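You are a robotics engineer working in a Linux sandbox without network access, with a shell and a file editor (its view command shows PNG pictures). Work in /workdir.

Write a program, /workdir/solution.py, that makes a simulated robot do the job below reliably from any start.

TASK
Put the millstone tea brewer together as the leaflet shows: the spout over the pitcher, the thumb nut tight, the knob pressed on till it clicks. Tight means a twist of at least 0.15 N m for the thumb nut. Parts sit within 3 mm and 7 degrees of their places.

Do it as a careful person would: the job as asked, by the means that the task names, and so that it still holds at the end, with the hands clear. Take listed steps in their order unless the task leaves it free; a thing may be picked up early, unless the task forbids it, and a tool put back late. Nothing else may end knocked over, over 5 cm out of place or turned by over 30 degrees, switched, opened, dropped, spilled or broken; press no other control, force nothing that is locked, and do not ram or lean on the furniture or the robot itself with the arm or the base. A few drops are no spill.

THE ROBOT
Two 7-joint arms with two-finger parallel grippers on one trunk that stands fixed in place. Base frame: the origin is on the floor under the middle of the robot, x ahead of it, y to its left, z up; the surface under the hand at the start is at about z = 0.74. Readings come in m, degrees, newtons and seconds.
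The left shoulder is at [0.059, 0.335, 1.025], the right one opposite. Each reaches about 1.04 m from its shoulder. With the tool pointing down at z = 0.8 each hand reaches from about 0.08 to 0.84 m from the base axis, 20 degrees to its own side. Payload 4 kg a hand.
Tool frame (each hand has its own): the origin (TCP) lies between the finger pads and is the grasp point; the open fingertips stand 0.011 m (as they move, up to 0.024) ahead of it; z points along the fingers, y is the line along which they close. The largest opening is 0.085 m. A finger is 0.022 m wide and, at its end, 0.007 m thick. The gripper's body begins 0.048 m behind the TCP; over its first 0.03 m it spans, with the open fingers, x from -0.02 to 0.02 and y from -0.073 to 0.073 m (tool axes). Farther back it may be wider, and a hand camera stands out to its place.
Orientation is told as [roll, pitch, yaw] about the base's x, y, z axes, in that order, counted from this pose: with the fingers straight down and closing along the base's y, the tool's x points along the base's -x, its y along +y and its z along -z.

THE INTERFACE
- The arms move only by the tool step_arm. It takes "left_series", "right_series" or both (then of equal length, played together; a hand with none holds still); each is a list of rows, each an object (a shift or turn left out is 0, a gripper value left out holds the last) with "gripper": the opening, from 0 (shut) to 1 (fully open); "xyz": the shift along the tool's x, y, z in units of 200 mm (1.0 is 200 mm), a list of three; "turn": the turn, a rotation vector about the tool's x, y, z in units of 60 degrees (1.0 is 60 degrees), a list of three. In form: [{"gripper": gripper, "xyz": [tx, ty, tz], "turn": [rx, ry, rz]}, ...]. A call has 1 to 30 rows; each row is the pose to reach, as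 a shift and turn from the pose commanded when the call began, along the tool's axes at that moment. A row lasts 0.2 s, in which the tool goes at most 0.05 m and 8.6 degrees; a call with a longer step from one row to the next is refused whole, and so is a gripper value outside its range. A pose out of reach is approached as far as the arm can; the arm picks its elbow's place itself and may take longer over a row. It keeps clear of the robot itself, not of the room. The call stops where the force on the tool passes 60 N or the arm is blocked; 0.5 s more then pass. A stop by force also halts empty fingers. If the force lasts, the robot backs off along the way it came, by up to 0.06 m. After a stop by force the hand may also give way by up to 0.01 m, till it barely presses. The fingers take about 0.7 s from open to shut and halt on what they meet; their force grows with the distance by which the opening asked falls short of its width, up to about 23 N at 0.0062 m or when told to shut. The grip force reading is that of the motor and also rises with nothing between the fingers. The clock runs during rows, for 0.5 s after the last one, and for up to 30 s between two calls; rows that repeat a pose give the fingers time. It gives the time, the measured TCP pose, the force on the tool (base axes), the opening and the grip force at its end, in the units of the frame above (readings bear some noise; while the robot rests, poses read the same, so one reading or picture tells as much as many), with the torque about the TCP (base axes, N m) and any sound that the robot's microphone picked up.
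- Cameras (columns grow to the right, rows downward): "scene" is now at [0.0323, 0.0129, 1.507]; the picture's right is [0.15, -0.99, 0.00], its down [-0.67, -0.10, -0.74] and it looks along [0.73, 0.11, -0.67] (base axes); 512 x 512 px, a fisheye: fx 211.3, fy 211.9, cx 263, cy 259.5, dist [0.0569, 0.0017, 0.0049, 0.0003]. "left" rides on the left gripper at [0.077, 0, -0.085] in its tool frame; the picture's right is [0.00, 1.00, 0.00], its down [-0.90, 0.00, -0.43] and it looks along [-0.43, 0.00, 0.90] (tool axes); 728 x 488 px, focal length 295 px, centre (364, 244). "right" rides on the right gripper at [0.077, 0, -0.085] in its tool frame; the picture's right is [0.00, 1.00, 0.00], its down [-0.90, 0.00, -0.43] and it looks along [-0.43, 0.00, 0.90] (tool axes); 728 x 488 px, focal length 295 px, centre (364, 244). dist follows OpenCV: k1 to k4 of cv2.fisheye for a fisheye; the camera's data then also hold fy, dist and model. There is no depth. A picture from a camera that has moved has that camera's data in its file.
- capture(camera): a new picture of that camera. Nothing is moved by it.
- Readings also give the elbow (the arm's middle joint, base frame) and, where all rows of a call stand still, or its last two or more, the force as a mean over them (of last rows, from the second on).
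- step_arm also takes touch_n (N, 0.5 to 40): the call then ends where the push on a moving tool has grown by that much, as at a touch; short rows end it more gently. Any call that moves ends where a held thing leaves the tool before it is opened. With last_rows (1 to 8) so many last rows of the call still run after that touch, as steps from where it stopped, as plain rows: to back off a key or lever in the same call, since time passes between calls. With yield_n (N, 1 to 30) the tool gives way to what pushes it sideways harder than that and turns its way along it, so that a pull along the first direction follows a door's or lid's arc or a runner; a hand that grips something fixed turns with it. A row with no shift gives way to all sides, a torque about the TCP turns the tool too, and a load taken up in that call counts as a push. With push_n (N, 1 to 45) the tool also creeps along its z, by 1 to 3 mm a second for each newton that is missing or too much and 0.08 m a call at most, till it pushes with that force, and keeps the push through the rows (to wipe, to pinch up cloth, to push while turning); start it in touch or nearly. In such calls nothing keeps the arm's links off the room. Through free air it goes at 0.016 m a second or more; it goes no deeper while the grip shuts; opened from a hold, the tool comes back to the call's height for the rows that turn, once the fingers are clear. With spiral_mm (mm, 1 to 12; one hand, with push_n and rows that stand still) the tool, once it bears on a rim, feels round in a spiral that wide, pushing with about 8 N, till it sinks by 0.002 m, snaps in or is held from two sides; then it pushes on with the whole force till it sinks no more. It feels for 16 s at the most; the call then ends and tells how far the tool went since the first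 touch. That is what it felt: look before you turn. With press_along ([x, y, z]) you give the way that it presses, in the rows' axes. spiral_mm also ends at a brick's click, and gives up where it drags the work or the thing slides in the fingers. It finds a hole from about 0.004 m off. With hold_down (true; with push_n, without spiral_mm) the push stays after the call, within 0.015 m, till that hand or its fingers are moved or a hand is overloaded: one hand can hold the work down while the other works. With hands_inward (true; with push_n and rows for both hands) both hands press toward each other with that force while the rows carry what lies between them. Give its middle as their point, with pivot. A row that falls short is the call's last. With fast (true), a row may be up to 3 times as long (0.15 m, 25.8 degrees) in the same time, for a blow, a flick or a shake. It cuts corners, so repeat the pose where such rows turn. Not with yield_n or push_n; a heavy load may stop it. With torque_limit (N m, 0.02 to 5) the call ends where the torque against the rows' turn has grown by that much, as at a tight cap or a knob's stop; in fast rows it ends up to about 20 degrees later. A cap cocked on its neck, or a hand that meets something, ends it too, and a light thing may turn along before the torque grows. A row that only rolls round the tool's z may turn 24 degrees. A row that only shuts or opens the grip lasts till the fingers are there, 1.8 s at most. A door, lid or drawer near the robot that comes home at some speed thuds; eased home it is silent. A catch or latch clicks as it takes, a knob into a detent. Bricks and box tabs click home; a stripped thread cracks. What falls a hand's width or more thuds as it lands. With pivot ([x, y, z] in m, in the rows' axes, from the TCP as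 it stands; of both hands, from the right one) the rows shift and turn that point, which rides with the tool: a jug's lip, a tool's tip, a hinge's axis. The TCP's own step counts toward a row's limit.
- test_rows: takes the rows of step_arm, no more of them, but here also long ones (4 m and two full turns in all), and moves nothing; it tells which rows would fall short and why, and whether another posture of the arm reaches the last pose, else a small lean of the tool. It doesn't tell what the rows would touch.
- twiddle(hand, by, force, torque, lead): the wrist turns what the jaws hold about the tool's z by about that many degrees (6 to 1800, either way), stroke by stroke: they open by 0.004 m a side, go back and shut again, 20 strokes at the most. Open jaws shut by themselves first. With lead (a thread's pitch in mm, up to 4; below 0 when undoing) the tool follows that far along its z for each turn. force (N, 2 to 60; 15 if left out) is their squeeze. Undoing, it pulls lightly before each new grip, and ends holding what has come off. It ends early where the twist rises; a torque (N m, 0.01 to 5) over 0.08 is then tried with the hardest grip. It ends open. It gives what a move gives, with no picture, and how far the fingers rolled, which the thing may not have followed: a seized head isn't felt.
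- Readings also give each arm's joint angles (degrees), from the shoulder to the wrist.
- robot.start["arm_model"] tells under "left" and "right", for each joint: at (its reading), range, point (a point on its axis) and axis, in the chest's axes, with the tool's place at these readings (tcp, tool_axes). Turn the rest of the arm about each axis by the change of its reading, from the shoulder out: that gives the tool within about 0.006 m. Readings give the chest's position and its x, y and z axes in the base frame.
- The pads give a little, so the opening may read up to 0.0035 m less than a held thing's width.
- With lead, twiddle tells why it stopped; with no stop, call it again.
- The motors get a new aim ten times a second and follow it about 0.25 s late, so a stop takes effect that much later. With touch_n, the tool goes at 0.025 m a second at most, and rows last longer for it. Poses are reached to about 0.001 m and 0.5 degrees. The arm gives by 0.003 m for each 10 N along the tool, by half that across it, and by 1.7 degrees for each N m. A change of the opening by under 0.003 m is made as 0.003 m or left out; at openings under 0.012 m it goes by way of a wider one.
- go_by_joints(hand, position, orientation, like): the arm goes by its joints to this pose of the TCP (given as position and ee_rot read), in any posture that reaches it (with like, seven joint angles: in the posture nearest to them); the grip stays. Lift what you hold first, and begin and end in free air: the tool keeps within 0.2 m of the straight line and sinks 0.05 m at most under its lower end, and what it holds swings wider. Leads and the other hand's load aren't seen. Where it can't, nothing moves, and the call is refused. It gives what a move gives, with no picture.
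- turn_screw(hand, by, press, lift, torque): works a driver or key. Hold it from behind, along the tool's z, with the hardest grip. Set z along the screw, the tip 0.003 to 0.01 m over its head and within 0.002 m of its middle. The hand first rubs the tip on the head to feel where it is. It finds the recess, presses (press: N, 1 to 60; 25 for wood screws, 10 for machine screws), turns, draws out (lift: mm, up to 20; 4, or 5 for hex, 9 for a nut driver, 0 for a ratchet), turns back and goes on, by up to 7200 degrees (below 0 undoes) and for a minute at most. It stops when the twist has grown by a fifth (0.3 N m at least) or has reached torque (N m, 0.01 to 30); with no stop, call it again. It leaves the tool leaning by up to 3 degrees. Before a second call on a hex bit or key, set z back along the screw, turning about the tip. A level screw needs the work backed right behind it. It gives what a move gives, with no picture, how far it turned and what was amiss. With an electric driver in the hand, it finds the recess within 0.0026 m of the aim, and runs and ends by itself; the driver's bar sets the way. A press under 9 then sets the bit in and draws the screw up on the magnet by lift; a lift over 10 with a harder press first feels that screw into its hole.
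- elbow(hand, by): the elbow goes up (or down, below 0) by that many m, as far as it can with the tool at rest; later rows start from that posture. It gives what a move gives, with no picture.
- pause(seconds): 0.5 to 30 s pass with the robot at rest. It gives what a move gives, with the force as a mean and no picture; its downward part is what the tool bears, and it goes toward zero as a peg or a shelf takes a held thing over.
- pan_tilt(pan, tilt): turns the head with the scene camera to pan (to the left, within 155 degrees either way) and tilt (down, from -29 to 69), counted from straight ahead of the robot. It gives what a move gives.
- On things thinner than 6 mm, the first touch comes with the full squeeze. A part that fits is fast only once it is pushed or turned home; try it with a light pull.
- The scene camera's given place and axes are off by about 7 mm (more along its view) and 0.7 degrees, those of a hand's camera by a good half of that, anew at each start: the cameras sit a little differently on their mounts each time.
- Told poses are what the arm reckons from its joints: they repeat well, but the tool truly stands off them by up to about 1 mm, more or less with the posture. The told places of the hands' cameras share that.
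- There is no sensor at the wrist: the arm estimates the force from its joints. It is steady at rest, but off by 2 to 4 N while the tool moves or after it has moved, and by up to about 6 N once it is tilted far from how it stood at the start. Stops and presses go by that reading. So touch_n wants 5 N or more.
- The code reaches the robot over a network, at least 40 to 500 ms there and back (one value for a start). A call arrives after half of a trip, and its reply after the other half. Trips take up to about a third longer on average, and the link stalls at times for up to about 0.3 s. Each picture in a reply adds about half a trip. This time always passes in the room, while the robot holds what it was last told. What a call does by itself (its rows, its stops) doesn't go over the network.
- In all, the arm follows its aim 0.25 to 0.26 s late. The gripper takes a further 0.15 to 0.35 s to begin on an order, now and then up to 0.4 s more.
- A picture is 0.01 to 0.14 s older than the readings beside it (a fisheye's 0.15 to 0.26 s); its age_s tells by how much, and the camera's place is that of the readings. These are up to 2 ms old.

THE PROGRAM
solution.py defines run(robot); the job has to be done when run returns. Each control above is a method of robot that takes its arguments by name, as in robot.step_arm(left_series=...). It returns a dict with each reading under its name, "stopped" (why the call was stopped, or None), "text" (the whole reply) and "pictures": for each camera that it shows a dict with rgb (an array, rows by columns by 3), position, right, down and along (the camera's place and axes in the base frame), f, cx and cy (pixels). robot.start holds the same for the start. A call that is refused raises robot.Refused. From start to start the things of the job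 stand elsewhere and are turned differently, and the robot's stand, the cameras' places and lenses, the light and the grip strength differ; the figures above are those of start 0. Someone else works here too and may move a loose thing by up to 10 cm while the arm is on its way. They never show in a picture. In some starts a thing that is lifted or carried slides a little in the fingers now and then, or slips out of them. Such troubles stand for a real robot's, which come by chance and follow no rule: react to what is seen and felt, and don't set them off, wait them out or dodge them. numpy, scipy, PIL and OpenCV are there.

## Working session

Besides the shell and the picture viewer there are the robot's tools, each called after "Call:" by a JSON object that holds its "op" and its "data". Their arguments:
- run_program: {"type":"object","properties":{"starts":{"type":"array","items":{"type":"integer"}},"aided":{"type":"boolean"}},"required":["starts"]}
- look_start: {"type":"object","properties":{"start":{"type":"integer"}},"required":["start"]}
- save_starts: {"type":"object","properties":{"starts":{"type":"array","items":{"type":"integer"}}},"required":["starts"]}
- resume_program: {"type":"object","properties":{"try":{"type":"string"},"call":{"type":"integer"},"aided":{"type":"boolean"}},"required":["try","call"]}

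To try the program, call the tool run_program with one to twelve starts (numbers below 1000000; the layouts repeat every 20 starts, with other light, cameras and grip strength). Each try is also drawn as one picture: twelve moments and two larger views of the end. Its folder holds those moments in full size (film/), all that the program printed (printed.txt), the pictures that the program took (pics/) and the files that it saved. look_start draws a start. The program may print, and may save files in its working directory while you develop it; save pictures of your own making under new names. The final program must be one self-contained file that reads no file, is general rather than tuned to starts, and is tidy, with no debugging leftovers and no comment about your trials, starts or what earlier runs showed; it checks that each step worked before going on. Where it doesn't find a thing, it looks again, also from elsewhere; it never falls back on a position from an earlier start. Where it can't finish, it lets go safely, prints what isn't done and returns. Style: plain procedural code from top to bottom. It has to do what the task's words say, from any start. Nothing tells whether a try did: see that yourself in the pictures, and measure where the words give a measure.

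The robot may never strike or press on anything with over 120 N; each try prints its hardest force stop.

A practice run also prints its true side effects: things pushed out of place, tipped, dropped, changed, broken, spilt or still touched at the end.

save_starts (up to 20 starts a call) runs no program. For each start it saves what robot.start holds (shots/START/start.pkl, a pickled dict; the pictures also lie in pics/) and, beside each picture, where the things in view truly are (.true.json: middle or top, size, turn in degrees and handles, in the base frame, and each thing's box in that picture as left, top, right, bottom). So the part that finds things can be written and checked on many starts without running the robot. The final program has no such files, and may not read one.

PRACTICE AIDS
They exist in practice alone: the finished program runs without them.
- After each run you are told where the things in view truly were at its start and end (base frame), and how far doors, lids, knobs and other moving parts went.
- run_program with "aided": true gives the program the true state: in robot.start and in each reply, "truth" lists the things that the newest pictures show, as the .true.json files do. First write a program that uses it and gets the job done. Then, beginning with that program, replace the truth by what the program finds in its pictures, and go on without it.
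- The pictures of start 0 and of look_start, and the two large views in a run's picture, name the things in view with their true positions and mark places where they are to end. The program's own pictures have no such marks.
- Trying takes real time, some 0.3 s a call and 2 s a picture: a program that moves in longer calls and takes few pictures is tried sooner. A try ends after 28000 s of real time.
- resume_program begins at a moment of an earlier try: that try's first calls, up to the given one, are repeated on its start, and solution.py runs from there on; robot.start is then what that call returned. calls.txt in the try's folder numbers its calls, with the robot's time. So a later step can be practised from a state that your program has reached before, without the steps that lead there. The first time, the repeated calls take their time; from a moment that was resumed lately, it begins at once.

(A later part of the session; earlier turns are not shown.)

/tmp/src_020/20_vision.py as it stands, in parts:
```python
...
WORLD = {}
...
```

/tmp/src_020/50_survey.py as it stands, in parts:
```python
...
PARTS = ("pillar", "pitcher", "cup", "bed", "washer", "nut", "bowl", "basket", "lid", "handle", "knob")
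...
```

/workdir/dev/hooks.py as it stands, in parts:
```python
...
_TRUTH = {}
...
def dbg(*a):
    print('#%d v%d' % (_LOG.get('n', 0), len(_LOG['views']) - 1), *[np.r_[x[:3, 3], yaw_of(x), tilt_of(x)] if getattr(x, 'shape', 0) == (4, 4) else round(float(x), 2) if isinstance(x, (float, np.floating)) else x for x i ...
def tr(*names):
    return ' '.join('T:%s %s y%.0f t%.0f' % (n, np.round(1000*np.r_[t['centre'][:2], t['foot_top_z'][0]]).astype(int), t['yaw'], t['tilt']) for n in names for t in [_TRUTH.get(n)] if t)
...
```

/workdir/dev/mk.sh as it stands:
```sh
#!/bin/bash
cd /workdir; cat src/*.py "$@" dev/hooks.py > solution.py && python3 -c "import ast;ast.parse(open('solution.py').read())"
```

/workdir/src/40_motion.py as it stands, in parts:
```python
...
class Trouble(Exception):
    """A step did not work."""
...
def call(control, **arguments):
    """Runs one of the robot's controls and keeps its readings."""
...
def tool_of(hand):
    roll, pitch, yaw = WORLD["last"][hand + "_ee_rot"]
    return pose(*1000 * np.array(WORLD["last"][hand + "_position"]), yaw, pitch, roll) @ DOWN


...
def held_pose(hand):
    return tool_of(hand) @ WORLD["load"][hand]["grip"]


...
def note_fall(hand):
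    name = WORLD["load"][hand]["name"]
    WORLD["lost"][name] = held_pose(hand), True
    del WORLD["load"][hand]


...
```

```bash
cd /workdir && cat > dev/drop_main.py <<'E'


_follow = follow
_DROP = {}
def follow(hand, poses, openings=None, **options):
    load = WORLD["load"].get(hand)
    if "rng" not in _DROP:
        rng = _DROP["rng"] = np.random.default_rng(int(abs(sum(WORLD["robot"].start["left_position"]) * 1e4) + WORLD["robot"].start["pictures"]["left"]["rgb"].sum() // 100000))
        _DROP["todo"] = {n: rng.integers(1, 26) for n in rng.choice(DROP_PARTS, DROP_COUNT, replace=False)}
        dbg("DROPS", _DROP["todo"])
    if load and load["name"] in _DROP["todo"] and not openings and not options:
        name = load["name"]; k = _DROP["todo"][name]
        if k < len(poses) or any(f.name == "bring" for f in _tb.extract_stack()):
            del _DROP["todo"][name]; k = min(k, len(poses) - 1)
            way = (poses + [poses[-1]] * 4)[:k + 3]
            if k > 18: _follow(hand, way[:k - 6]); way = way[k - 6:]; k = 6
            _follow(hand, way, [0] * k + [load["width"] + 9] * 3)
            dbg("DROPPED", name, held_pose(hand))
            if name == "bed" or held_pose(hand)[2, 3] > 0:
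                r = call("pause", seconds=1.0); dbg("LIES", tr(name))
                t = _TRUTH.get(name)
                if t and t["foot_top_z"][1] * 1000 > tool_of(hand)[2, 3] - 26:
                    WORLD["shut"][hand] = False; note_fall(hand); raise Trouble(f"the {name} slipped from the fingers")
            return _follow(hand, [tool_of(hand)] * 2, [0, 0])
        _DROP["todo"][name] -= len(poses)
    return _follow(hand, poses, openings, **options)
DROP_PARTS, DROP_COUNT = PARTS, 4
E
dev/mk.sh dev/drop_main.py; grep -h -B3 "slipped" runs/01[5-9]*/dbg.txt runs/020*/dbg.txt | grep "step_arm" | cut -c1-260 | head -12
```

```text
 #118 step_arm {} [0.5327, 0.3113, 0.8941] [-0.4, 0.0, 0.0] [0.18, 0.06, -0.09] 0.0112 stopped in row 12 (left hand): the held thing left the tool; the commanded pose is now the measured one
 #460 step_arm {} [0.3905, 0.0297, 0.7835] [-0.7, 0.0, 0.1] [0.09, 0.03, -0.11] 0.02 stopped in row 5 (left hand): the held thing left the tool; the commanded pose is now the measured one
 #438 step_arm {} [0.4765, -0.0259, 0.835] [-0.2, 1.2, 1.5] [-0.05, -0.11, -0.06] 0.0167 stopped in row 13 (left hand): the held thing left the tool; the commanded pose is now the measured one
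 #247 step_arm {} [0.4253, 0.1951, 0.7964] [1.0, -0.1, -0.9] [0.26, 0.3, -0.08] 0.0 stopped in row 6 (left hand): the held thing left the tool; the commanded pose is now the measured one
 #387 step_arm {} [0.4046, 0.2933, 0.7821] [0.8, -1.0, -1.5] [0.2, 0.25, -0.32] 0.0 stopped in row 3 (left hand): the held thing left the tool; the commanded pose is now the measured one
 #563 step_arm {} [0.5148, -0.1122, 0.8301] [0.2, 1.3, 0.5] [-0.22, 0.05, 0.08] 0.0095 stopped in row 13 (right hand): the held thing left the tool; the commanded pose is now the measured one
 #407 step_arm {} [0.4145, 0.0695, 0.8935] [-1.3, 1.8, 1.4] [-0.36, -0.14, -0.17] 0.0 stopped in row 4 (left hand): the held thing left the tool; the commanded pose is now the measured one
```

Call:
{"op": "run_program", "data": {"starts": [0,1,2,3,4,5,6,7,8,9,10,11], "aided": true}}

```text
start 0: the program ran to its end; ended at 1829 s after 840 calls; force stops 0; side effects: none; picture: runs/022_start0/film.png
truly, at the start (base frame, m): brewer base middle [0.609, 0.209, 0.749], turned 84.0 degrees; brewer pillar middle [0.592, 0.382, 0.788], turned -86.0 degrees; brewer pitcher middle [0.664, 0.419, 0.764], turned -160.0 degrees; brewer cup middle [0.429, -0.102, 0.754], turned -57.0 degrees; spouted mill bed middle [0.461, 0.381, 0.75], turned 63.0 degrees; nylon washer middle [0.45, 0.269, 0.768], turned 90.0 degrees; millstone bowl middle [0.629, 0.024, 0.771], turned -159.0 degrees; crank handle middle [0.382, 0.164, 0.766], turned -123.0 degrees; infuser basket middle [0.451, 0.102, 0.758], turned 68.0 degrees; millstone lid middle [0.549, -0.077, 0.752], turned 84.0 degrees; thumb nut middle [0.646, 0.233, 0.764], turned -99.0 degrees; lid knob middle [0.51, 0.021, 0.75], turned 69.0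 degrees; parts holder middle [0.451, 0.227, 0.757], turned -90.0 degrees; oolong packet middle [0.535, -0.22, 0.757], turned -86.0 degrees; boxed cup pair middle [0.435, -0.22, 0.759], turned -90.0 degrees; boxed caddy middle [0.635, -0.22, 0.76], turned -86.0 degrees
truly, at the end (base frame, m): brewer base middle [0.609, 0.209, 0.749], turned 84.0 degrees; brewer pillar middle [0.602, 0.145, 0.796], turned -94.0 degrees; brewer pitcher middle [0.611, 0.224, 0.778], turned -2.0 degrees; brewer cup middle [0.618, 0.289, 0.768], turned -8.0 degrees; spouted mill bed middle [0.602, 0.157, 0.832], turned 86.0 degrees; nylon washer middle [0.601, 0.145, 0.83], turned 90.0 degrees; millstone bowl middle [0.679, 0.038, 0.789], turned -122.0 degrees; infuser basket middle [0.451, 0.102, 0.758], turned 68.0 degrees; millstone lid middle [0.549, -0.077, 0.752], turned 84.0 degrees; thumb nut middle [0.602, 0.145, 0.839], turned -122.0 degrees; shipping carton back bottom flap middle [0.451, -0.565, 0.751], turned to 0.0 degrees (shut 90.0, open 0.0); shipping carton front bottom flap middle [0.451, -0.425, 0.742], turned to 0.0 degrees (shut 90.0, open 0.0); shipping carton back wall middle [0.535, -0.565, 0.751], turned to 178.0 degrees (shut 90.0, open 0.0); shipping carton left bottom flap middle [0.455, -0.395, 0.748], turned to 0.0 degrees (shut 90.0, open 0.0); red tape gun middle [0.529, -0.79, 0.769], turned 0.0 degrees; shipping carton left wall middle [0.535, -0.395, 0.748], turned to 2.0 degrees (shut 90.0, open 0.0)
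truly, parts that move: shipping carton back bottom flap turns from 90 (shut) to 0 (open) degrees: 0 at the start, 0 to 0 on the way, 0 at the end; shipping carton front bottom flap turns from 90 (shut) to 0 (open) degrees: 0 at the start, 0 to 0 on the way, 0 at the end; shipping carton back wall turns from 90 (shut) to 0 (open) degrees: 178 at the start, 178 to 178 on the way, 178 at the end; shipping carton left bottom flap turns from 90 (shut) to 0 (open) degrees: 0 at the start, 0 to 0 on the way, 0 at the end; shipping carton left wall turns from 90 (shut) to 0 (open) degrees: 2 at the start, 2 to 2 on the way, 2 at the end
real 4011 cpu 1449 done 6 Not done: bowl, basket, lid, handle, knob JUDGE bowl [ 82.8 -97.6 -98. ] y-26 t65; basket [-151.3  -43.4 -122. ] y0 t0; lid [ -53.3 -222.4 -152. ] y0 t0; handle [-215.7   62.4 -128. ] y-0 t0

start 1: the program ran to its end; ended at 1362 s after 986 calls; force stops 0; side effects: none; picture: runs/022_start1/film.png
truly, at the start (base frame, m): brewer base middle [0.514, 0.036, 0.749], turned -37.0 degrees; brewer pillar middle [0.475, 0.243, 0.788], turned -151.0 degrees; brewer pitcher middle [0.416, 0.168, 0.764], turned -61.0 degrees; brewer cup middle [0.654, 0.061, 0.754], turned -47.0 degrees; spouted mill bed middle [0.303, 0.111, 0.75], turned 22.0 degrees; nylon washer middle [0.443, -0.053, 0.768], turned 120.0 degrees; millstone bowl middle [0.693, -0.035, 0.771], turned 133.0 degrees; crank handle middle [0.603, 0.085, 0.766], turned -133.0 degrees; infuser basket middle [0.637, -0.207, 0.758], turned -42.0 degrees; millstone lid middle [0.715, -0.137, 0.752], turned 44.0 degrees; thumb nut middle [0.34, 0.154, 0.746], turned -30.0 degrees; lid knob middle [0.359, 0.196, 0.75], turned -35.0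 degrees; brewer leaflet middle [0.686, 0.198, 0.886], turned -45.0 degrees; parts holder middle [0.464, -0.09, 0.757], turned -60.0 degrees; boxed cup pair middle [0.746, -0.343, 0.759], turned -45.0 degrees; oolong packet middle [0.817, -0.272, 0.757], turned -41.0 degrees
truly, at the end (base frame, m): brewer base middle [0.514, 0.036, 0.749], turned -37.0 degrees; brewer pitcher middle [0.527, 0.026, 0.778], turned -130.0 degrees; brewer cup middle [0.578, -0.011, 0.768], turned -13.0 degrees; spouted mill bed middle [0.472, 0.067, 0.832], turned -37.0 degrees; millstone bowl middle [0.453, 0.081, 0.859], turned 143.0 degrees; millstone lid middle [0.463, 0.074, 0.904], turned 76.0 degrees; lid knob middle [0.355, 0.21, 0.749], turned 10.0 degrees
real 2015 cpu 166 done 10 Not done: knob JUDGE knob [-107.9  135.5 -173. ] y0 t86

start 2: the program ran to its end; ended at 792 s after 618 calls; force stops 0; side effects: none; picture: runs/022_start2/film.png
truly, at the start (base frame, m): brewer base middle [0.508, 0.213, 0.749], turned -86.0 degrees; brewer pillar middle [0.606, 0.28, 0.788], turned -15.0 degrees; brewer pitcher middle [0.59, 0.404, 0.764], turned -26.0 degrees; brewer cup middle [0.608, 0.111, 0.754], turned 89.0 degrees; spouted mill bed middle [0.354, 0.39, 0.75], turned -83.0 degrees; nylon washer middle [0.397, 0.27, 0.768], turned 88.0 degrees; millstone bowl middle [0.567, -0.021, 0.771], turned 111.0 degrees; crank handle middle [0.415, 0.036, 0.766], turned -85.0 degrees; infuser basket middle [0.354, 0.104, 0.758], turned 105.0 degrees; millstone lid middle [0.37, -0.029, 0.752], turned 133.0 degrees; thumb nut middle [0.343, 0.209, 0.746], turned 146.0 degrees; lid knob middle [0.478, 0.403, 0.75], turned -117.0 degrees; boxed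 caddy middle [0.585, -0.22, 0.76], turned -86.0 degrees; oolong packet middle [0.485, -0.22, 0.757], turned -86.0 degrees; parts holder middle [0.395, 0.228, 0.757], turned -92.0 degrees; brewer leaflet middle [0.722, 0.205, 0.886], turned -90.0 degrees
truly, at the end (base frame, m): brewer base middle [0.508, 0.213, 0.749], turned -86.0 degrees; brewer pillar middle [0.503, 0.277, 0.796], turned 5.0 degrees; brewer pitcher middle [0.509, 0.198, 0.778], turned -174.0 degrees; brewer cup middle [0.513, 0.134, 0.768], turned 161.0 degrees; spouted mill bed middle [0.504, 0.266, 0.832], turned -85.0 degrees; nylon washer middle [0.504, 0.277, 0.83], turned 88.0 degrees; millstone bowl middle [0.567, -0.021, 0.771], turned 111.0 degrees; crank handle middle [0.415, 0.036, 0.766], turned -85.0 degrees; infuser basket middle [0.354, 0.104, 0.758], turned 105.0 degrees; millstone lid middle [0.37, -0.029, 0.752], turned 133.0 degrees; thumb nut middle [0.436, 0.265, 0.746], turned 119.0 degrees; lid knob middle [0.478, 0.403, 0.75], turned -117.0 degrees; shipping carton back bottom flap middle [0.401, -0.565, 0.751], turned to 0.0 degrees (shut 90.0, open 0.0); shipping carton front bottom flap middle [0.401, -0.425, 0.742], turned to 0.0 degrees (shut 90.0, open 0.0); shipping carton back wall middle [0.485, -0.565, 0.751], turned to 178.0 degrees (shut 90.0, open 0.0); shipping carton left bottom flap middle [0.405, -0.395, 0.748], turned to 0.0 degrees (shut 90.0, open 0.0)
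truly, parts that move: shipping carton back bottom flap turns from 90 (shut) to 0 (open) degrees: 0 at the start, 0 to 0 on the way, 0 at the end; shipping carton front bottom flap turns from 90 (shut) to 0 (open) degrees: 0 at the start, 0 to 0 on the way, 0 at the end; shipping carton back wall turns from 90 (shut) to 0 (open) degrees: 178 at the start, 178 to 178 on the way, 178 at the end; shipping carton left bottom flap turns from 90 (shut) to 0 (open) degrees: 0 at the start, 0 to 0 on the way, 0 at the end
real 1085 cpu 128 done 5 Not done: nut, bowl, basket, lid, handle, knob JUDGE nut [-67.5 -11.8 -93. ] y-0 t180; bowl [  67.6 -308.6  -88. ] y17 t0; basket [-149.5 -172.8 -122. ] y-0 t0; lid [-133.5 -305.8 -152. ] y-0 t0

start 3: the program ran to its end; ended at 794 s after 547 calls; force stops 0; side effects: none; picture: runs/022_start3/film.png
truly, at the start (base frame, m): brewer base middle [0.472, 0.119, 0.749], turned -91.0 degrees; brewer pillar middle [0.544, 0.282, 0.788], turned 49.0 degrees; brewer pitcher middle [0.466, 0.292, 0.764], turned -91.0 degrees; brewer cup middle [0.568, 0.044, 0.754], turned 90.0 degrees; spouted mill bed middle [0.296, 0.335, 0.75], turned -31.0 degrees; nylon washer middle [0.331, 0.204, 0.768], turned 89.0 degrees; millstone bowl middle [0.473, -0.063, 0.771], turned 162.0 degrees; crank handle middle [0.382, 0.039, 0.766], turned -169.0 degrees; infuser basket middle [0.312, 0.028, 0.758], turned -127.0 degrees; millstone lid middle [0.345, -0.145, 0.752], turned 30.0 degrees; thumb nut middle [0.411, 0.374, 0.746], turned -174.0 degrees; lid knob middle [0.396, -0.069, 0.75], turned -8.0 degrees; brewer leaflet middle [0.675, 0.155, 0.886], turned -90.0 degrees; parts holder middle [0.33, 0.162, 0.757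], turned -91.0 degrees; oolong packet middle [0.435, -0.27, 0.757], turned -86.0 degrees; boxed caddy middle [0.535, -0.27, 0.76], turned -86.0 degrees
truly, at the end (base frame, m): brewer base middle [0.472, 0.119, 0.749], turned -91.0 degrees; brewer pillar middle [0.473, 0.184, 0.796], turned -1.0 degrees; brewer pitcher middle [0.473, 0.103, 0.778], turned 176.0 degrees; brewer cup middle [0.471, 0.04, 0.768], turned 128.0 degrees; spouted mill bed middle [0.473, 0.172, 0.832], turned -91.0 degrees; nylon washer middle [0.402, 0.225, 0.742], turned 80.0 degrees; millstone bowl middle [0.473, -0.063, 0.771], turned 162.0 degrees; crank handle middle [0.382, 0.039, 0.766], turned -169.0 degrees; infuser basket middle [0.312, 0.028, 0.758], turned -127.0 degrees; millstone lid middle [0.345, -0.145, 0.752], turned 30.0 degrees; lid knob middle [0.396, -0.069, 0.75], turned -8.0 degrees; shipping carton back bottom flap middle [0.351, -0.615, 0.751], turned to 0.0 degrees (shut 90.0, open 0.0); shipping carton front bottom flap middle [0.351, -0.475, 0.742], turned to 0.0 degrees (shut 90.0, open 0.0); shipping carton back wall middle [0.435, -0.615, 0.751], turned to 178.0 degrees (shut 90.0, open 0.0); shipping carton left bottom flap middle [0.355, -0.445, 0.748], turned to 0.0 degrees (shut 90.0, open 0.0); shipping carton left wall middle [0.435, -0.445, 0.748], turned to 2.0 degrees (shut 90.0, open 0.0)
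truly, parts that move: shipping carton back bottom flap turns from 90 (shut) to 0 (open) degrees: 0 at the start, 0 to 0 on the way, 0 at the end; shipping carton front bottom flap turns from 90 (shut) to 0 (open) degrees: 0 at the start, 0 to 0 on the way, 0 at the end; shipping carton back wall turns from 90 (shut) to 0 (open) degrees: 178 at the start, 178 to 178 on the way, 178 at the end; shipping carton left bottom flap turns from 90 (shut) to 0 (open) degrees: 0 at the start, 0 to 0 on the way, 0 at the end; shipping carton left wall turns from 90 (shut) to 0 (open) degrees: 2 at the start, 2 to 2 on the way, 2 at the end
real 1177 cpu 211 done 4 Not done: washer, nut, bowl, basket, lid, handle, knob JUDGE washer [-71.1  42.  -88. ] y-0 t0; nut [-62.1 191.  -93. ] y0 t0; bowl [  10.8 -249.5  -88. ] y73 t0; basket [-161.1 -155.  -122. ] y-0 t0

start 4: the program ran to its end; ended at 1489 s after 766 calls; force stops 0; side effects: none; picture: runs/022_start4/film.png
truly, at the start (base frame, m): brewer base middle [0.515, 0.205, 0.749], turned -90.0 degrees; brewer pillar middle [0.519, 0.366, 0.788], turned 160.0 degrees; brewer pitcher middle [0.598, 0.396, 0.764], turned 71.0 degrees; brewer cup middle [0.539, 0.037, 0.754], turned 16.0 degrees; spouted mill bed middle [0.403, 0.393, 0.75], turned 86.0 degrees; nylon washer middle [0.391, 0.273, 0.768], turned 86.0 degrees; millstone bowl middle [0.573, -0.057, 0.771], turned -106.0 degrees; crank handle middle [0.54, 0.433, 0.766], turned 135.0 degrees; infuser basket middle [0.403, 0.075, 0.758], turned 75.0 degrees; millstone lid middle [0.372, -0.038, 0.752], turned -137.0 degrees; thumb nut middle [0.322, 0.13, 0.746], turned 111.0 degrees; lid knob middle [0.607, 0.248, 0.75], turned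 68.0 degrees; oolong packet middle [0.485, -0.22, 0.757], turned -86.0 degrees; boxed cup pair middle [0.385, -0.22, 0.759], turned -90.0 degrees; parts holder middle [0.388, 0.231, 0.757], turned -94.0 degrees; boxed caddy middle [0.585, -0.22, 0.76], turned -86.0 degrees
truly, at the end (base frame, m): brewer base middle [0.515, 0.205, 0.749], turned -90.0 degrees; brewer pillar middle [0.515, 0.269, 0.796], turned 0.0 degrees; brewer pitcher middle [0.515, 0.189, 0.778], turned -180.0 degrees; brewer cup middle [0.514, 0.125, 0.768], turned 23.0 degrees; spouted mill bed middle [0.516, 0.258, 0.832], turned -90.0 degrees; millstone bowl middle [0.573, -0.057, 0.771], turned -106.0 degrees; infuser basket middle [0.403, 0.075, 0.758], turned 75.0 degrees; millstone lid middle [0.372, -0.038, 0.752], turned -137.0 degrees; lid knob middle [0.465, -0.016, 0.75], turned 66.0 degrees; shipping carton back bottom flap middle [0.401, -0.565, 0.751], turned to 0.0 degrees (shut 90.0, open 0.0); shipping carton front bottom flap middle [0.401, -0.425, 0.742], turned to 0.0 degrees (shut 90.0, open 0.0); shipping carton back wall middle [0.485, -0.565, 0.751], turned to 178.0 degrees (shut 90.0, open 0.0); shipping carton left bottom flap middle [0.405, -0.395, 0.748], turned to 0.0 degrees (shut 90.0, open 0.0); red tape gun middle [0.479, -0.79, 0.769], turned 0.0 degrees; shipping carton middle [0.485, -0.425, 0.742], turned -90.0 degrees; shipping carton left wall middle [0.485, -0.395, 0.748], turned to 2.0 degrees (shut 90.0, open 0.0)
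truly, parts that move: shipping carton back bottom flap turns from 90 (shut) to 0 (open) degrees: 0 at the start, 0 to 0 on the way, 0 at the end; shipping carton front bottom flap turns from 90 (shut) to 0 (open) degrees: 0 at the start, 0 to 0 on the way, 0 at the end; shipping carton back wall turns from 90 (shut) to 0 (open) degrees: 178 at the start, 178 to 178 on the way, 178 at the end; shipping carton left bottom flap turns from 90 (shut) to 0 (open) degrees: 0 at the start, 0 to 0 on the way, 0 at the end; shipping carton left wall turns from 90 (shut) to 0 (open) degrees: 2 at the start, 2 to 2 on the way, 2 at the end; shipping carton left top flap turns from 90 (shut) to 0 (open) degrees: 0 at the start, 0 to 0 on the way, 0 at the end; shipping carton front top flap turns from 90 (shut) to 0 (open) degrees: 0 at the start, 0 to 0 on the way, 0 at the end
real 2732 cpu 711 done 5 Not done: nut, bowl, basket, lid, handle, knob JUDGE nut [0. 0. 6.] y-0 t0; bowl [  61.2 -314.9  -88. ] y164 t0; basket [-112. -194. -122.] y-0 t0; lid [-143. -307. -152.] y-0 t0

start 5: the program ran to its end; ended at 1291 s after 854 calls; force stops 0; side effects: none; picture: runs/022_start5/film.png
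truly, at the start (base frame, m): brewer base middle [0.467, 0.145, 0.749], turned -88.0 degrees; brewer pillar middle [0.489, 0.38, 0.788], turned -50.0 degrees; brewer pitcher middle [0.499, 0.306, 0.764], turned 6.0 degrees; brewer cup middle [0.567, 0.059, 0.754], turned -8.0 degrees; spouted mill bed middle [0.333, 0.323, 0.75], turned 74.0 degrees; nylon washer middle [0.335, 0.217, 0.768], turned 90.0 degrees; millstone bowl middle [0.494, -0.097, 0.771], turned -84.0 degrees; crank handle middle [0.575, 0.2, 0.766], turned 170.0 degrees; infuser basket middle [0.3, 0.026, 0.758], turned 28.0 degrees; millstone lid middle [0.381, -0.126, 0.752], turned 92.0 degrees; thumb nut middle [0.419, 0.103, 0.764], turned 1.0 degrees; lid knob middle [0.386, 0.15, 0.75], turned 28.0 degrees; oolong packet middle [0.435, -0.27, 0.757], turned -86.0 degrees; brewer leaflet middle [0.68, 0.138, 0.886], turned -90.0 degrees; boxed cup pair middle [0.335, -0.27, 0.759], turned -90.0 degrees; boxed caddy middle [0.535, -0.27, 0.76], turned -86.0 degrees
truly, at the end (base frame, m): brewer base middle [0.467, 0.145, 0.749], turned -89.0 degrees; brewer pillar middle [0.466, 0.209, 0.796], turned -88.0 degrees; brewer pitcher middle [0.467, 0.129, 0.778], turned -178.0 degrees; brewer cup middle [0.469, 0.065, 0.768], turned 43.0 degrees; spouted mill bed middle [0.466, 0.197, 0.832], turned -88.0 degrees; millstone bowl middle [0.466, 0.22, 0.859], turned 92.0 degrees; crank handle middle [0.464, 0.253, 0.894], turned -134.0 degrees; millstone lid middle [0.466, 0.208, 0.904], turned 149.0 degrees; lid knob middle [0.466, 0.208, 0.918], turned -136.0 degrees; shipping carton back bottom flap middle [0.351, -0.615, 0.751], turned to 0.0 degrees (shut 90.0, open 0.0); shipping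 carton front bottom flap middle [0.351, -0.475, 0.742], turned to 0.0 degrees (shut 90.0, open 0.0); shipping carton back wall middle [0.435, -0.615, 0.751], turned to 178.0 degrees (shut 90.0, open 0.0); shipping carton left bottom flap middle [0.355, -0.445, 0.748], turned to 0.0 degrees (shut 90.0, open 0.0); shipping carton left wall middle [0.435, -0.445, 0.748], turned to 2.0 degrees (shut 90.0, open 0.0); shipping carton back top flap middle [0.519, -0.615, 0.751], turned to 0.0 degrees (shut 90.0, open 0.0); red tape gun middle [0.429, -0.84, 0.769], turned 0.0 degrees
truly, parts that move: shipping carton back bottom flap turns from 90 (shut) to 0 (open) degrees: 0 at the start, 0 to 0 on the way, 0 at the end; shipping carton front bottom flap turns from 90 (shut) to 0 (open) degrees: 0 at the start, 0 to 0 on the way, 0 at the end; shipping carton back wall turns from 90 (shut) to 0 (open) degrees: 178 at the start, 178 to 178 on the way, 178 at the end; shipping carton left bottom flap turns from 90 (shut) to 0 (open) degrees: 0 at the start, 0 to 0 on the way, 0 at the end; shipping carton back top flap turns from 90 (shut) to 0 (open) degrees: 0 at the start, 0 to 0 on the way, 0 at the end; shipping carton left wall turns from 90 (shut) to 0 (open) degrees: 2 at the start, 2 to 2 on the way, 2 at the end
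real 2022 cpu 159 done 11 The brewer is put together. JUDGE ok

start 6: the program ran to its end; ended at 1617 s after 889 calls; force stops 0; side effects: none; picture: runs/022_start6/film.png
truly, at the start (base frame, m): brewer base middle [0.459, 0.028, 0.749], turned -94.0 degrees; brewer pillar middle [0.487, 0.181, 0.788], turned 0.0 degrees; brewer pitcher middle [0.503, 0.274, 0.764], turned 121.0 degrees; brewer cup middle [0.562, -0.102, 0.754], turned 88.0 degrees; spouted mill bed middle [0.347, 0.242, 0.75], turned 80.0 degrees; nylon washer middle [0.308, 0.109, 0.768], turned 102.0 degrees; millstone bowl middle [0.526, -0.225, 0.771], turned -124.0 degrees; crank handle middle [0.371, 0.138, 0.766], turned -13.0 degrees; infuser basket middle [0.321, -0.054, 0.758], turned 83.0 degrees; millstone lid middle [0.367, -0.15, 0.752], turned 1.0 degrees; thumb nut middle [0.429, 0.28, 0.746], turned -22.0 degrees; lid knob middle [0.418, -0.233, 0.75], turned -3.0 degrees; brewer leaflet middle [0.671, 0.031, 0.886], turned -90.0 degrees; boxed caddy middle [0.535, -0.37, 0.76], turned -86.0 degrees; oolong packet middle [0.435, -0.37, 0.757], turned -86.0 degrees; boxed cup pair middle [0.335, -0.37, 0.759], turned -90.0 degrees
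truly, at the end (base frame, m): brewer base middle [0.459, 0.028, 0.749], turned -94.0 degrees; brewer pillar middle [0.463, 0.092, 0.796], turned -4.0 degrees; brewer pitcher middle [0.458, 0.012, 0.778], turned 78.0 degrees; brewer cup middle [0.453, -0.053, 0.768], turned 134.0 degrees; spouted mill bed middle [0.463, 0.079, 0.832], turned -94.0 degrees; nylon washer middle [0.464, 0.091, 0.83], turned 111.0 degrees; millstone bowl middle [0.464, 0.103, 0.859], turned 86.0 degrees; crank handle middle [0.467, 0.135, 0.894], turned -34.0 degrees; infuser basket middle [0.463, 0.092, 0.88], turned 79.0 degrees; millstone lid middle [0.462, 0.093, 0.904], turned 16.0 degrees; thumb nut middle [0.463, 0.092, 0.839], turned -61.0 degrees; shipping carton front bottom flap middle [0.351, -0.575, 0.742], turned to 0.0 degrees (shut 90.0, open 0.0); shipping carton left bottom flap middle [0.355, -0.545, 0.748], turned to 0.0 degrees (shut 90.0, open 0.0); shipping carton back bottom flap middle [0.351, -0.715, 0.751], turned to 0.0 degrees (shut 90.0, open 0.0); shipping carton left wall middle [0.435, -0.545, 0.748], turned to 2.0 degrees (shut 90.0, open 0.0); shipping carton back wall middle [0.435, -0.715, 0.751], turned to 178.0 degrees (shut 90.0, open 0.0)
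truly, parts that move: shipping carton front bottom flap turns from 90 (shut) to 0 (open) degrees: 0 at the start, 0 to 0 on the way, 0 at the end; shipping carton left bottom flap turns from 90 (shut) to 0 (open) degrees: 0 at the start, 0 to 0 on the way, 0 at the end; shipping carton back bottom flap turns from 90 (shut) to 0 (open) degrees: 0 at the start, 0 to 0 on the way, 0 at the end; shipping carton left wall turns from 90 (shut) to 0 (open) degrees: 2 at the start, 2 to 2 on the way, 2 at the end; shipping carton back wall turns from 90 (shut) to 0 (open) degrees: 178 at the start, 178 to 178 on the way, 178 at the end
real 2630 cpu 298 done 11 The brewer is put together. JUDGE pitcher [ 0.1 -0.   0. ] y-98 t0

start 7: the program ran to its end; ended at 715 s after 331 calls; force stops 0; side effects: none; picture: runs/022_start7/film.png
truly, at the start (base frame, m): brewer base middle [0.405, 0.217, 0.749], turned -88.0 degrees; brewer pillar middle [0.503, 0.25, 0.788], turned 43.0 degrees; brewer pitcher middle [0.426, 0.401, 0.764], turned -149.0 degrees; brewer cup middle [0.466, 0.048, 0.754], turned 101.0 degrees; spouted mill bed middle [0.291, 0.409, 0.75], turned 90.0 degrees; nylon washer middle [0.299, 0.308, 0.768], turned 93.0 degrees; millstone bowl middle [0.477, -0.05, 0.771], turned 74.0 degrees; crank handle middle [0.296, 0.173, 0.766], turned 86.0 degrees; infuser basket middle [0.288, 0.111, 0.758], turned -27.0 degrees; millstone lid middle [0.389, 0.021, 0.752], turned 0.0 degrees; thumb nut middle [0.279, 0.026, 0.746], turned 48.0 degrees; lid knob middle [0.331, -0.009, 0.75], turned 0.0 degrees; boxed caddy middle [0.485, -0.22, 0.76], turned -86.0 degrees; oolong packet middle [0.385, -0.22, 0.757], turned -86.0 degrees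; brewer leaflet middle [0.626, 0.17, 0.886], turned -91.0 degrees; parts holder middle [0.301, 0.266, 0.757], turned -87.0 degrees
truly, at the end (base frame, m): brewer base middle [0.405, 0.217, 0.749], turned -88.0 degrees; brewer pillar middle [0.475, 0.278, 0.768], turned 103.0 degrees; brewer pitcher middle [0.426, 0.401, 0.764], turned -149.0 degrees; brewer cup middle [0.466, 0.048, 0.754], turned 101.0 degrees; spouted mill bed middle [0.291, 0.409, 0.75], turned 90.0 degrees; nylon washer middle [0.299, 0.308, 0.768], turned 93.0 degrees; millstone bowl middle [0.477, -0.05, 0.771], turned 74.0 degrees; crank handle middle [0.296, 0.173, 0.766], turned 86.0 degrees; infuser basket middle [0.288, 0.111, 0.758], turned -27.0 degrees; millstone lid middle [0.389, 0.021, 0.752], turned 0.0 degrees; thumb nut middle [0.279, 0.026, 0.746], turned 48.0 degrees; shipping carton back bottom flap middle [0.301, -0.565, 0.751], turned to 0.0 degrees (shut 90.0, open 0.0); shipping carton back wall middle [0.385, -0.565, 0.751], turned to 178.0 degrees (shut 90.0, open 0.0); shipping carton front bottom flap middle [0.301, -0.425, 0.742], turned to 0.0 degrees (shut 90.0, open 0.0); shipping carton left bottom flap middle [0.305, -0.395, 0.748], turned to 0.0 degrees (shut 90.0, open 0.0); red tape gun middle [0.379, -0.79, 0.769], turned 0.0 degrees
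truly, parts that move: shipping carton back bottom flap turns from 90 (shut) to 0 (open) degrees: 0 at the start, 0 to 0 on the way, 0 at the end; shipping carton back wall turns from 90 (shut) to 0 (open) degrees: 178 at the start, 178 to 178 on the way, 178 at the end; shipping carton front bottom flap turns from 90 (shut) to 0 (open) degrees: 0 at the start, 0 to 0 on the way, 0 at the end; shipping carton left bottom flap turns from 90 (shut) to 0 (open) degrees: 0 at the start, 0 to 0 on the way, 0 at the end
real 1896 cpu 700 done 0 Not done: pillar, pitcher, cup, bed, washer, nut, bowl, bask JUDGE pillar [ 72.2  -3.  -20. ] y11 t109; pitcher [ 20.4 200.  -14. ] y29 t0; cup [ 58.2 -89.  -14. ] y-0 t0; bed [-111.8  115.6  -82. ] y178 t0

start 8: the program ran to its end; ended at 1116 s after 653 calls; force stops 0; side effects: none; picture: runs/022_start8/film.png
truly, at the start (base frame, m): brewer base middle [0.387, 0.134, 0.749], turned -94.0 degrees; brewer pillar middle [0.397, 0.335, 0.788], turned -93.0 degrees; brewer pitcher middle [0.504, 0.326, 0.764], turned -98.0 degrees; brewer cup middle [0.492, 0.005, 0.754], turned 167.0 degrees; spouted mill bed middle [0.28, 0.354, 0.75], turned 86.0 degrees; nylon washer middle [0.286, 0.248, 0.768], turned 64.0 degrees; millstone bowl middle [0.529, -0.115, 0.771], turned -20.0 degrees; crank handle middle [0.477, 0.19, 0.766], turned -137.0 degrees; infuser basket middle [0.275, 0.057, 0.758], turned 72.0 degrees; millstone lid middle [0.415, -0.129, 0.752], turned -154.0 degrees; thumb nut middle [0.271, -0.043, 0.746], turned 149.0 degrees; lid knob middle [0.496, 0.264, 0.75], turned -20.0 degrees; brewer leaflet middle [0.625, 0.155, 0.886], turned -90.0 degrees; boxed caddy middle [0.485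, -0.27, 0.76], turned -86.0 degrees; oolong packet middle [0.385, -0.27, 0.757], turned -86.0 degrees; boxed cup pair middle [0.285, -0.27, 0.759], turned -90.0 degrees
truly, at the end (base frame, m): brewer base middle [0.387, 0.134, 0.749], turned -94.0 degrees; brewer pitcher middle [0.385, 0.117, 0.778], turned 177.0 degrees; brewer cup middle [0.382, 0.054, 0.768], turned -157.0 degrees; spouted mill bed middle [0.391, 0.186, 0.832], turned -92.0 degrees; millstone bowl middle [0.392, 0.21, 0.859], turned 86.0 degrees; crank handle middle [0.496, 0.109, 0.766], turned -150.0 degrees; infuser basket middle [0.392, 0.198, 0.88], turned 97.0 degrees; millstone lid middle [0.415, -0.129, 0.752], turned -154.0 degrees; lid knob middle [0.496, 0.264, 0.75], turned -20.0 degrees; shipping carton back bottom flap middle [0.301, -0.615, 0.751], turned to 0.0 degrees (shut 90.0, open 0.0); shipping carton back wall middle [0.385, -0.615, 0.751], turned to 178.0 degrees (shut 90.0, open 0.0); shipping carton front bottom flap middle [0.301, -0.475, 0.742], turned to 0.0 degrees (shut 90.0, open 0.0); shipping carton left bottom flap middle [0.305, -0.445, 0.748], turned to 0.0 degrees (shut 90.0, open 0.0); shipping carton left wall middle [0.385, -0.445, 0.748], turned to 2.0 degrees (shut 90.0, open 0.0); shipping carton back top flap middle [0.469, -0.615, 0.751], turned to 0.0 degrees (shut 90.0, open 0.0); red tape gun middle [0.379, -0.84, 0.769], turned 0.0 degrees
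truly, parts that move: shipping carton back bottom flap turns from 90 (shut) to 0 (open) degrees: 0 at the start, 0 to 0 on the way, 0 at the end; shipping carton back wall turns from 90 (shut) to 0 (open) degrees: 178 at the start, 178 to 178 on the way, 178 at the end; shipping carton front bottom flap turns from 90 (shut) to 0 (open) degrees: 0 at the start, 0 to 0 on the way, 0 at the end; shipping carton left bottom flap turns from 90 (shut) to 0 (open) degrees: 0 at the start, 0 to 0 on the way, 0 at the end; shipping carton left wall turns from 90 (shut) to 0 (open) degrees: 2 at the start, 2 to 2 on the way, 2 at the end; shipping carton back top flap turns from 90 (shut) to 0 (open) degrees: 0 at the start, 0 to 0 on the way, 0 at the end
real 3146 cpu 1213 done 7 Not done: basket, lid, handle, knob JUDGE lid [  23.5 -326.8 -152. ] y0 t0; handle [ 101.5 -132.7 -128. ] y-0 t0; knob [ 104.5   66.2 -168. ] y0 t0

start 9: the program ran to its end; ended at 1546 s after 882 calls; force stops 0; side effects: none; picture: runs/022_start9/film.png
truly, at the start (base frame, m): brewer base middle [0.401, 0.081, 0.749], turned -93.0 degrees; brewer pillar middle [0.425, 0.298, 0.788], turned -125.0 degrees; brewer pitcher middle [0.501, 0.121, 0.764], turned -87.0 degrees; brewer cup middle [0.508, -0.004, 0.754], turned 83.0 degrees; spouted mill bed middle [0.313, 0.275, 0.75], turned -3.0 degrees; nylon washer middle [0.279, 0.171, 0.768], turned 89.0 degrees; millstone bowl middle [0.465, -0.135, 0.771], turned 28.0 degrees; infuser basket middle [0.276, 0.011, 0.758], turned 98.0 degrees; millstone lid middle [0.355, -0.141, 0.752], turned 89.0 degrees; thumb nut middle [0.222, 0.14, 0.746], turned -145.0 degrees; lid knob middle [0.517, 0.256, 0.75],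 turned -159.0 degrees; boxed caddy middle [0.485, -0.32, 0.76], turned -86.0 degrees; brewer leaflet middle [0.625, 0.105, 0.886], turned -90.0 degrees; oolong packet middle [0.385, -0.32, 0.757], turned -86.0 degrees; carton leaflet middle [0.625, -0.545, 0.886], turned -90.0 degrees; shipping carton left top flap middle [0.465, -0.495, 0.748], turned to 0.0 degrees (shut 90.0, open 0.0)
truly, at the end (base frame, m): brewer base middle [0.401, 0.081, 0.749], turned -93.0 degrees; brewer pillar middle [0.405, 0.145, 0.796], turned 178.0 degrees; brewer pitcher middle [0.401, 0.065, 0.778], turned 178.0 degrees; brewer cup middle [0.397, 0.001, 0.768], turned 110.0 degrees; spouted mill bed middle [0.405, 0.133, 0.832], turned -91.0 degrees; millstone bowl middle [0.406, 0.157, 0.859], turned 87.0 degrees; crank handle middle [0.407, 0.189, 0.894], turned -111.0 degrees; infuser basket middle [0.405, 0.145, 0.88], turned 124.0 degrees; millstone lid middle [0.405, 0.145, 0.904], turned 115.0 degrees; shipping carton back bottom flap middle [0.301, -0.665, 0.751], turned to 0.0 degrees (shut 90.0, open 0.0); shipping carton front bottom flap middle [0.301, -0.525, 0.742], turned to 0.0 degrees (shut 90.0, open 0.0); shipping carton left bottom flap middle [0.305, -0.495, 0.748], turned to 0.0 degrees (shut 90.0, open 0.0); shipping carton back wall middle [0.385, -0.665, 0.751], turned to 178.0 degrees (shut 90.0, open 0.0); shipping carton left wall middle [0.385, -0.495, 0.748], turned to 2.0 degrees (shut 90.0, open 0.0); shipping carton back top flap middle [0.469, -0.665, 0.751], turned to 0.0 degrees (shut 90.0, open 0.0); shipping carton front top flap middle [0.469, -0.525, 0.742], turned to 0.0 degrees (shut 90.0, open 0.0)
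truly, parts that move: shipping carton left top flap turns from 90 (shut) to 0 (open) degrees: 0 at the start, 0 to 0 on the way, 0 at the end; shipping carton back bottom flap turns from 90 (shut) to 0 (open) degrees: 0 at the start, 0 to 0 on the way, 0 at the end; shipping carton front bottom flap turns from 90 (shut) to 0 (open) degrees: 0 at the start, 0 to 0 on the way, 0 at the end; shipping carton left bottom flap turns from 90 (shut) to 0 (open) degrees: 0 at the start, 0 to 0 on the way, 0 at the end; shipping carton back wall turns from 90 (shut) to 0 (open) degrees: 178 at the start, 178 to 178 on the way, 178 at the end; shipping carton left wall turns from 90 (shut) to 0 (open) degrees: 2 at the start, 2 to 2 on the way, 2 at the end; shipping carton back top flap turns from 90 (shut) to 0 (open) degrees: 0 at the start, 0 to 0 on the way, 0 at the end; shipping carton front top flap turns from 90 (shut) to 0 (open) degrees: 0 at the start, 0 to 0 on the way, 0 at the end
real 2771 cpu 312 done 11 The brewer is put together. JUDGE ok

start 10: the program ran to its end; ended at 845 s after 565 calls; force stops 0; side effects: none; picture: runs/022_start10/film.png
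truly, at the start (base frame, m): brewer base middle [0.554, 0.023, 0.749], turned -84.0 degrees; brewer pillar middle [0.661, 0.075, 0.788], turned 135.0 degrees; brewer pitcher middle [0.654, 0.265, 0.764], turned -134.0 degrees; brewer cup middle [0.636, -0.14, 0.754], turned 95.0 degrees; spouted mill bed middle [0.48, 0.235, 0.75], turned 77.0 degrees; nylon washer middle [0.44, 0.107, 0.768], turned 93.0 degrees; millstone bowl middle [0.553, -0.233, 0.771], turned 18.0 degrees; crank handle middle [0.652, -0.053, 0.766], turned -51.0 degrees; infuser basket middle [0.424, -0.065, 0.758], turned 68.0 degrees; millstone lid middle [0.452, -0.238, 0.752], turned -19.0 degrees; thumb nut middle [0.633, 0.199, 0.746], turned -110.0 degrees; lid knob middle [0.585, 0.199, 0.75], turned -1.0 degrees; oolong packet middle [0.535, -0.37, 0.757], turned -86.0 degrees; boxed cup pair middle [0.435, -0.37, 0.759], turned -90.0 degrees; parts holder middle [0.442, 0.065, 0.757], turned -87.0 degrees; brewer leaflet middle [0.775, 0.055, 0.886], turned -90.0 degrees
truly, at the end (base frame, m): brewer base middle [0.554, 0.023, 0.749], turned -83.0 degrees; brewer pillar middle [0.547, 0.087, 0.796], turned -174.0 degrees; brewer pitcher middle [0.556, 0.008, 0.778], turned -173.0 degrees; brewer cup middle [0.563, -0.056, 0.768], turned 61.0 degrees; spouted mill bed middle [0.548, 0.075, 0.832], turned -86.0 degrees; nylon washer middle [0.474, 0.112, 0.742], turned 102.0 degrees; millstone bowl middle [0.553, -0.233, 0.771], turned 18.0 degrees; crank handle middle [0.652, -0.053, 0.766], turned -51.0 degrees; infuser basket middle [0.424, -0.065, 0.758], turned 68.0 degrees; millstone lid middle [0.452, -0.238, 0.752], turned -19.0 degrees; thumb nut middle [0.633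, 0.199, 0.746], turned -110.0 degrees; lid knob middle [0.585, 0.199, 0.75], turned -1.0 degrees; shipping carton front bottom flap middle [0.451, -0.575, 0.742], turned to 0.0 degrees (shut 90.0, open 0.0); shipping carton left bottom flap middle [0.455, -0.545, 0.748], turned to 0.0 degrees (shut 90.0, open 0.0); shipping carton back bottom flap middle [0.451, -0.715, 0.751], turned to 0.0 degrees (shut 90.0, open 0.0); boxed cup pair middle [0.435, -0.37, 0.759], turned -90.0 degrees
truly, parts that move: shipping carton front bottom flap turns from 90 (shut) to 0 (open) degrees: 0 at the start, 0 to 0 on the way, 0 at the end; shipping carton left bottom flap turns from 90 (shut) to 0 (open) degrees: 0 at the start, 0 to 0 on the way, 0 at the end; shipping carton back bottom flap turns from 90 (shut) to 0 (open) degrees: 0 at the start, 0 to 0 on the way, 0 at the end; shipping carton left top flap turns from 90 (shut) to 0 (open) degrees: 0 at the start, 0 to 0 on the way, 0 at the end; shipping carton left wall turns from 90 (shut) to 0 (open) degrees: 2 at the start, 2 to 2 on the way, 2 at the end
real 1121 cpu 137 done 4 Not done: washer, nut, bowl, basket, lid, handle, knob JUDGE washer [-72.2  25.5 -88. ] y-0 t0; nut [ 86.8 112.5 -93. ] y0 t0; bowl [  -4.1 -323.1  -88. ] y-79 t0; basket [-122.2 -151.5 -122. ] y-0 t0

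start 11: the program ran to its end; ended at 2155 s after 978 calls; force stops 0; side effects: none; picture: runs/022_start11/film.png
truly, at the start (base frame, m): brewer base middle [0.44, 0.096, 0.749], turned -97.0 degrees; brewer pillar middle [0.476, 0.305, 0.788], turned -164.0 degrees; brewer pitcher middle [0.555, 0.295, 0.764], turned 2.0 degrees; brewer cup middle [0.565, 0.024, 0.754], turned 87.0 degrees; spouted mill bed middle [0.338, 0.311, 0.75], turned -177.0 degrees; millstone bowl middle [0.404, -0.092, 0.771], turned 81.0 degrees; crank handle middle [0.533, 0.103, 0.766], turned 153.0 degrees; infuser basket middle [0.405, -0.198, 0.758], turned -161.0 degrees; millstone lid middle [0.312, -0.041, 0.752], turned -91.0 degrees; thumb nut middle [0.432, 0.078, 0.76], turned -35.0 degrees; lid knob middle [0.48, -0.168, 0.75], turned -77.0 degrees; brewer leaflet middle [0.675, 0.105, 0.886], turned -90.0 degrees; boxed caddy middle [0.535, -0.32, 0.76], turned -86.0 degrees; oolong packet middle [0.435, -0.32, 0.757], turned -86.0 degrees; boxed cup pair middle [0.335, -0.32, 0.759], turned -90.0 degrees; parts holder middle [0.318, 0.167, 0.757], turned -94.0 degrees
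truly, at the end (base frame, m): brewer base middle [0.44, 0.096, 0.749], turned -97.0 degrees; brewer pitcher middle [0.439, 0.079, 0.778], turned 174.0 degrees; brewer cup middle [0.431, 0.016, 0.768], turned 68.0 degrees; spouted mill bed middle [0.447, 0.147, 0.832], turned -96.0 degrees; millstone bowl middle [0.449, 0.171, 0.859], turned 84.0 degrees; crank handle middle [0.444, 0.255, 0.747], turned 49.0 degrees; infuser basket middle [0.448, 0.159, 0.88], turned 40.0 degrees; millstone lid middle [0.448, 0.159, 0.904], turned -57.0 degrees; shipping carton back bottom flap middle [0.351, -0.665, 0.751], turned to 0.0 degrees (shut 90.0, open 0.0); shipping carton front bottom flap middle [0.351, -0.525, 0.742], turned to 0.0 degrees (shut 90.0, open 0.0); shipping carton left bottom flap middle [0.355, -0.495, 0.748], turned to 0.0 degrees (shut 90.0, open 0.0); shipping carton back wall middle [0.435, -0.665, 0.751], turned to 178.0 degrees (shut 90.0, open 0.0); shipping carton middle [0.435, -0.525, 0.742], turned -90.0 degrees; shipping carton left wall middle [0.435, -0.495, 0.748], turned to 2.0 degrees (shut 90.0, open 0.0); shipping carton back top flap middle [0.519, -0.665, 0.751], turned to 0.0 degrees (shut 90.0, open 0.0); boxed cup pair middle [0.335, -0.32, 0.759], turned -90.0 degrees
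truly, parts that move: shipping carton back bottom flap turns from 90 (shut) to 0 (open) degrees: 0 at the start, 0 to 0 on the way, 0 at the end; shipping carton front bottom flap turns from 90 (shut) to 0 (open) degrees: 0 at the start, 0 to 0 on the way, 0 at the end; shipping carton left bottom flap turns from 90 (shut) to 0 (open) degrees: 0 at the start, 0 to 0 on the way, 0 at the end; shipping carton back wall turns from 90 (shut) to 0 (open) degrees: 178 at the start, 178 to 178 on the way, 178 at the end; shipping carton left wall turns from 90 (shut) to 0 (open) degrees: 2 at the start, 2 to 2 on the way, 2 at the end; shipping carton back top flap turns from 90 (shut) to 0 (open) degrees: 0 at the start, 0 to 0 on the way, 0 at the end
real 3707 cpu 813 done 9 Not done: handle, knob JUDGE handle [  -9.2   51.8 -131. ] y0 t89; knob [  32.2 -327.5 -168. ] y-0 t0
```

```bash
cd /workdir && cat > dev/sum2.sh <<'E'
#!/bin/bash
# drops and troubles of a batch
for d in $(ls -d /workdir/runs/$1_* | sort -V); do echo -n "== ${d##*_} "; grep -h "again\|LIES\|Stopped\|Error" $d/dbg.txt | sed -e 's/; trying again//; s/^#[0-9]* v[0-9]* LIES T://; s/the //g; s/ from where it is//; s/ from fingers//; s/ y-\?[0-9]* t/ t/' | uniq -c | sed 's/^ *1 //; s/^ *//' | cut -c1-${2:-70} | tr '\n' ';'; echo; done
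E
chmod +x dev/sum2.sh; dev/sum2.sh 022
```

```text
== start0 pillar [590 380 740] t0;pillar slipped;pitcher is not where it was;pitcher does not sit right;washer [508 242 740] t0;2 washer slipped;bowl [679 38 730] t65;bowl slipped;8 no hand can take bowl;Stopped: bowl could not be placed;
== start1 pillar [463 74 748] t0;pillar slipped;pillar is not where it was;pitcher [526 28 754] t0;pitcher slipped;nut is not where it was;lid [613 -70 740] t0;lid slipped;knob [355 210 735] t86;knob slipped;8 no hand can take knob;Stopped: knob could not be placed;
== start2 cup [579 153 724] t53;cup slipped;nut [436 265 740] t180;nut slipped;8 no hand can take nut;Stopped: nut could not be placed;
== start3 pitcher [429 140 758] t0;pitcher slipped;washer [402 225 740] t0;washer slipped;8 no hand can take washer;Stopped: washer could not be placed;
== start4 pillar [475 252 758] t90;pillar slipped;pitcher [577 370 740] t0;pitcher slipped;nut [515 269 839] t0;nut slipped;8 no hand can take nut;Stopped: nut could not be placed;
== start5 knob [365 66 737] t86;knob slipped;bowl [490 -42 740] t0;bowl slipped;basket [297 310 740] t0;basket slipped;lid [397 65 734] t17;lid slipped;
== start6 pitcher [451 193 733] t89;pitcher slipped;nut [419 131 758] t0;nut slipped;bowl [524 -203 740] t0;bowl slipped;handle [403 114 740] t0;handle slipped;
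== start7 pillar [475 278 728] t109;pillar slipped;8 no hand can take pillar;Stopped: pillar could not be placed;
== start8 handle [496 109 740] t0;handle slipped;pillar [388 203 752] t9;pillar slipped;pitcher [504 326 740] t0;pitcher slipped;basket [392 198 862] t0;basket slipped;Stopped: basket is nowhere in sight;
== start9 pitcher [495 73 730] t89;pitcher slipped;bed [357 230 738] t10;bed slipped;nut [233 138 740] t0;nut slipped;bowl [471 -102 720] t90;bowl slipped;
== start10 #71 step_arm {'push_n': 7, 'spiral_mm': 2.5} [0.543, 0.0885, 0.8217] [;pitcher [614 238 740] t0;pitcher slipped;washer [474 112 740] t0;washer slipped;8 no hand can take washer;Stopped: washer could not be placed;
== start11 pillar [476 306 740] t0;pillar slipped;cup [537 38 740] t0;cup slipped;basket [345 91 737] t158;basket slipped;handle [444 255 737] t89;handle slipped;8 no hand can take handle;Stopped: handle could not be placed;
```

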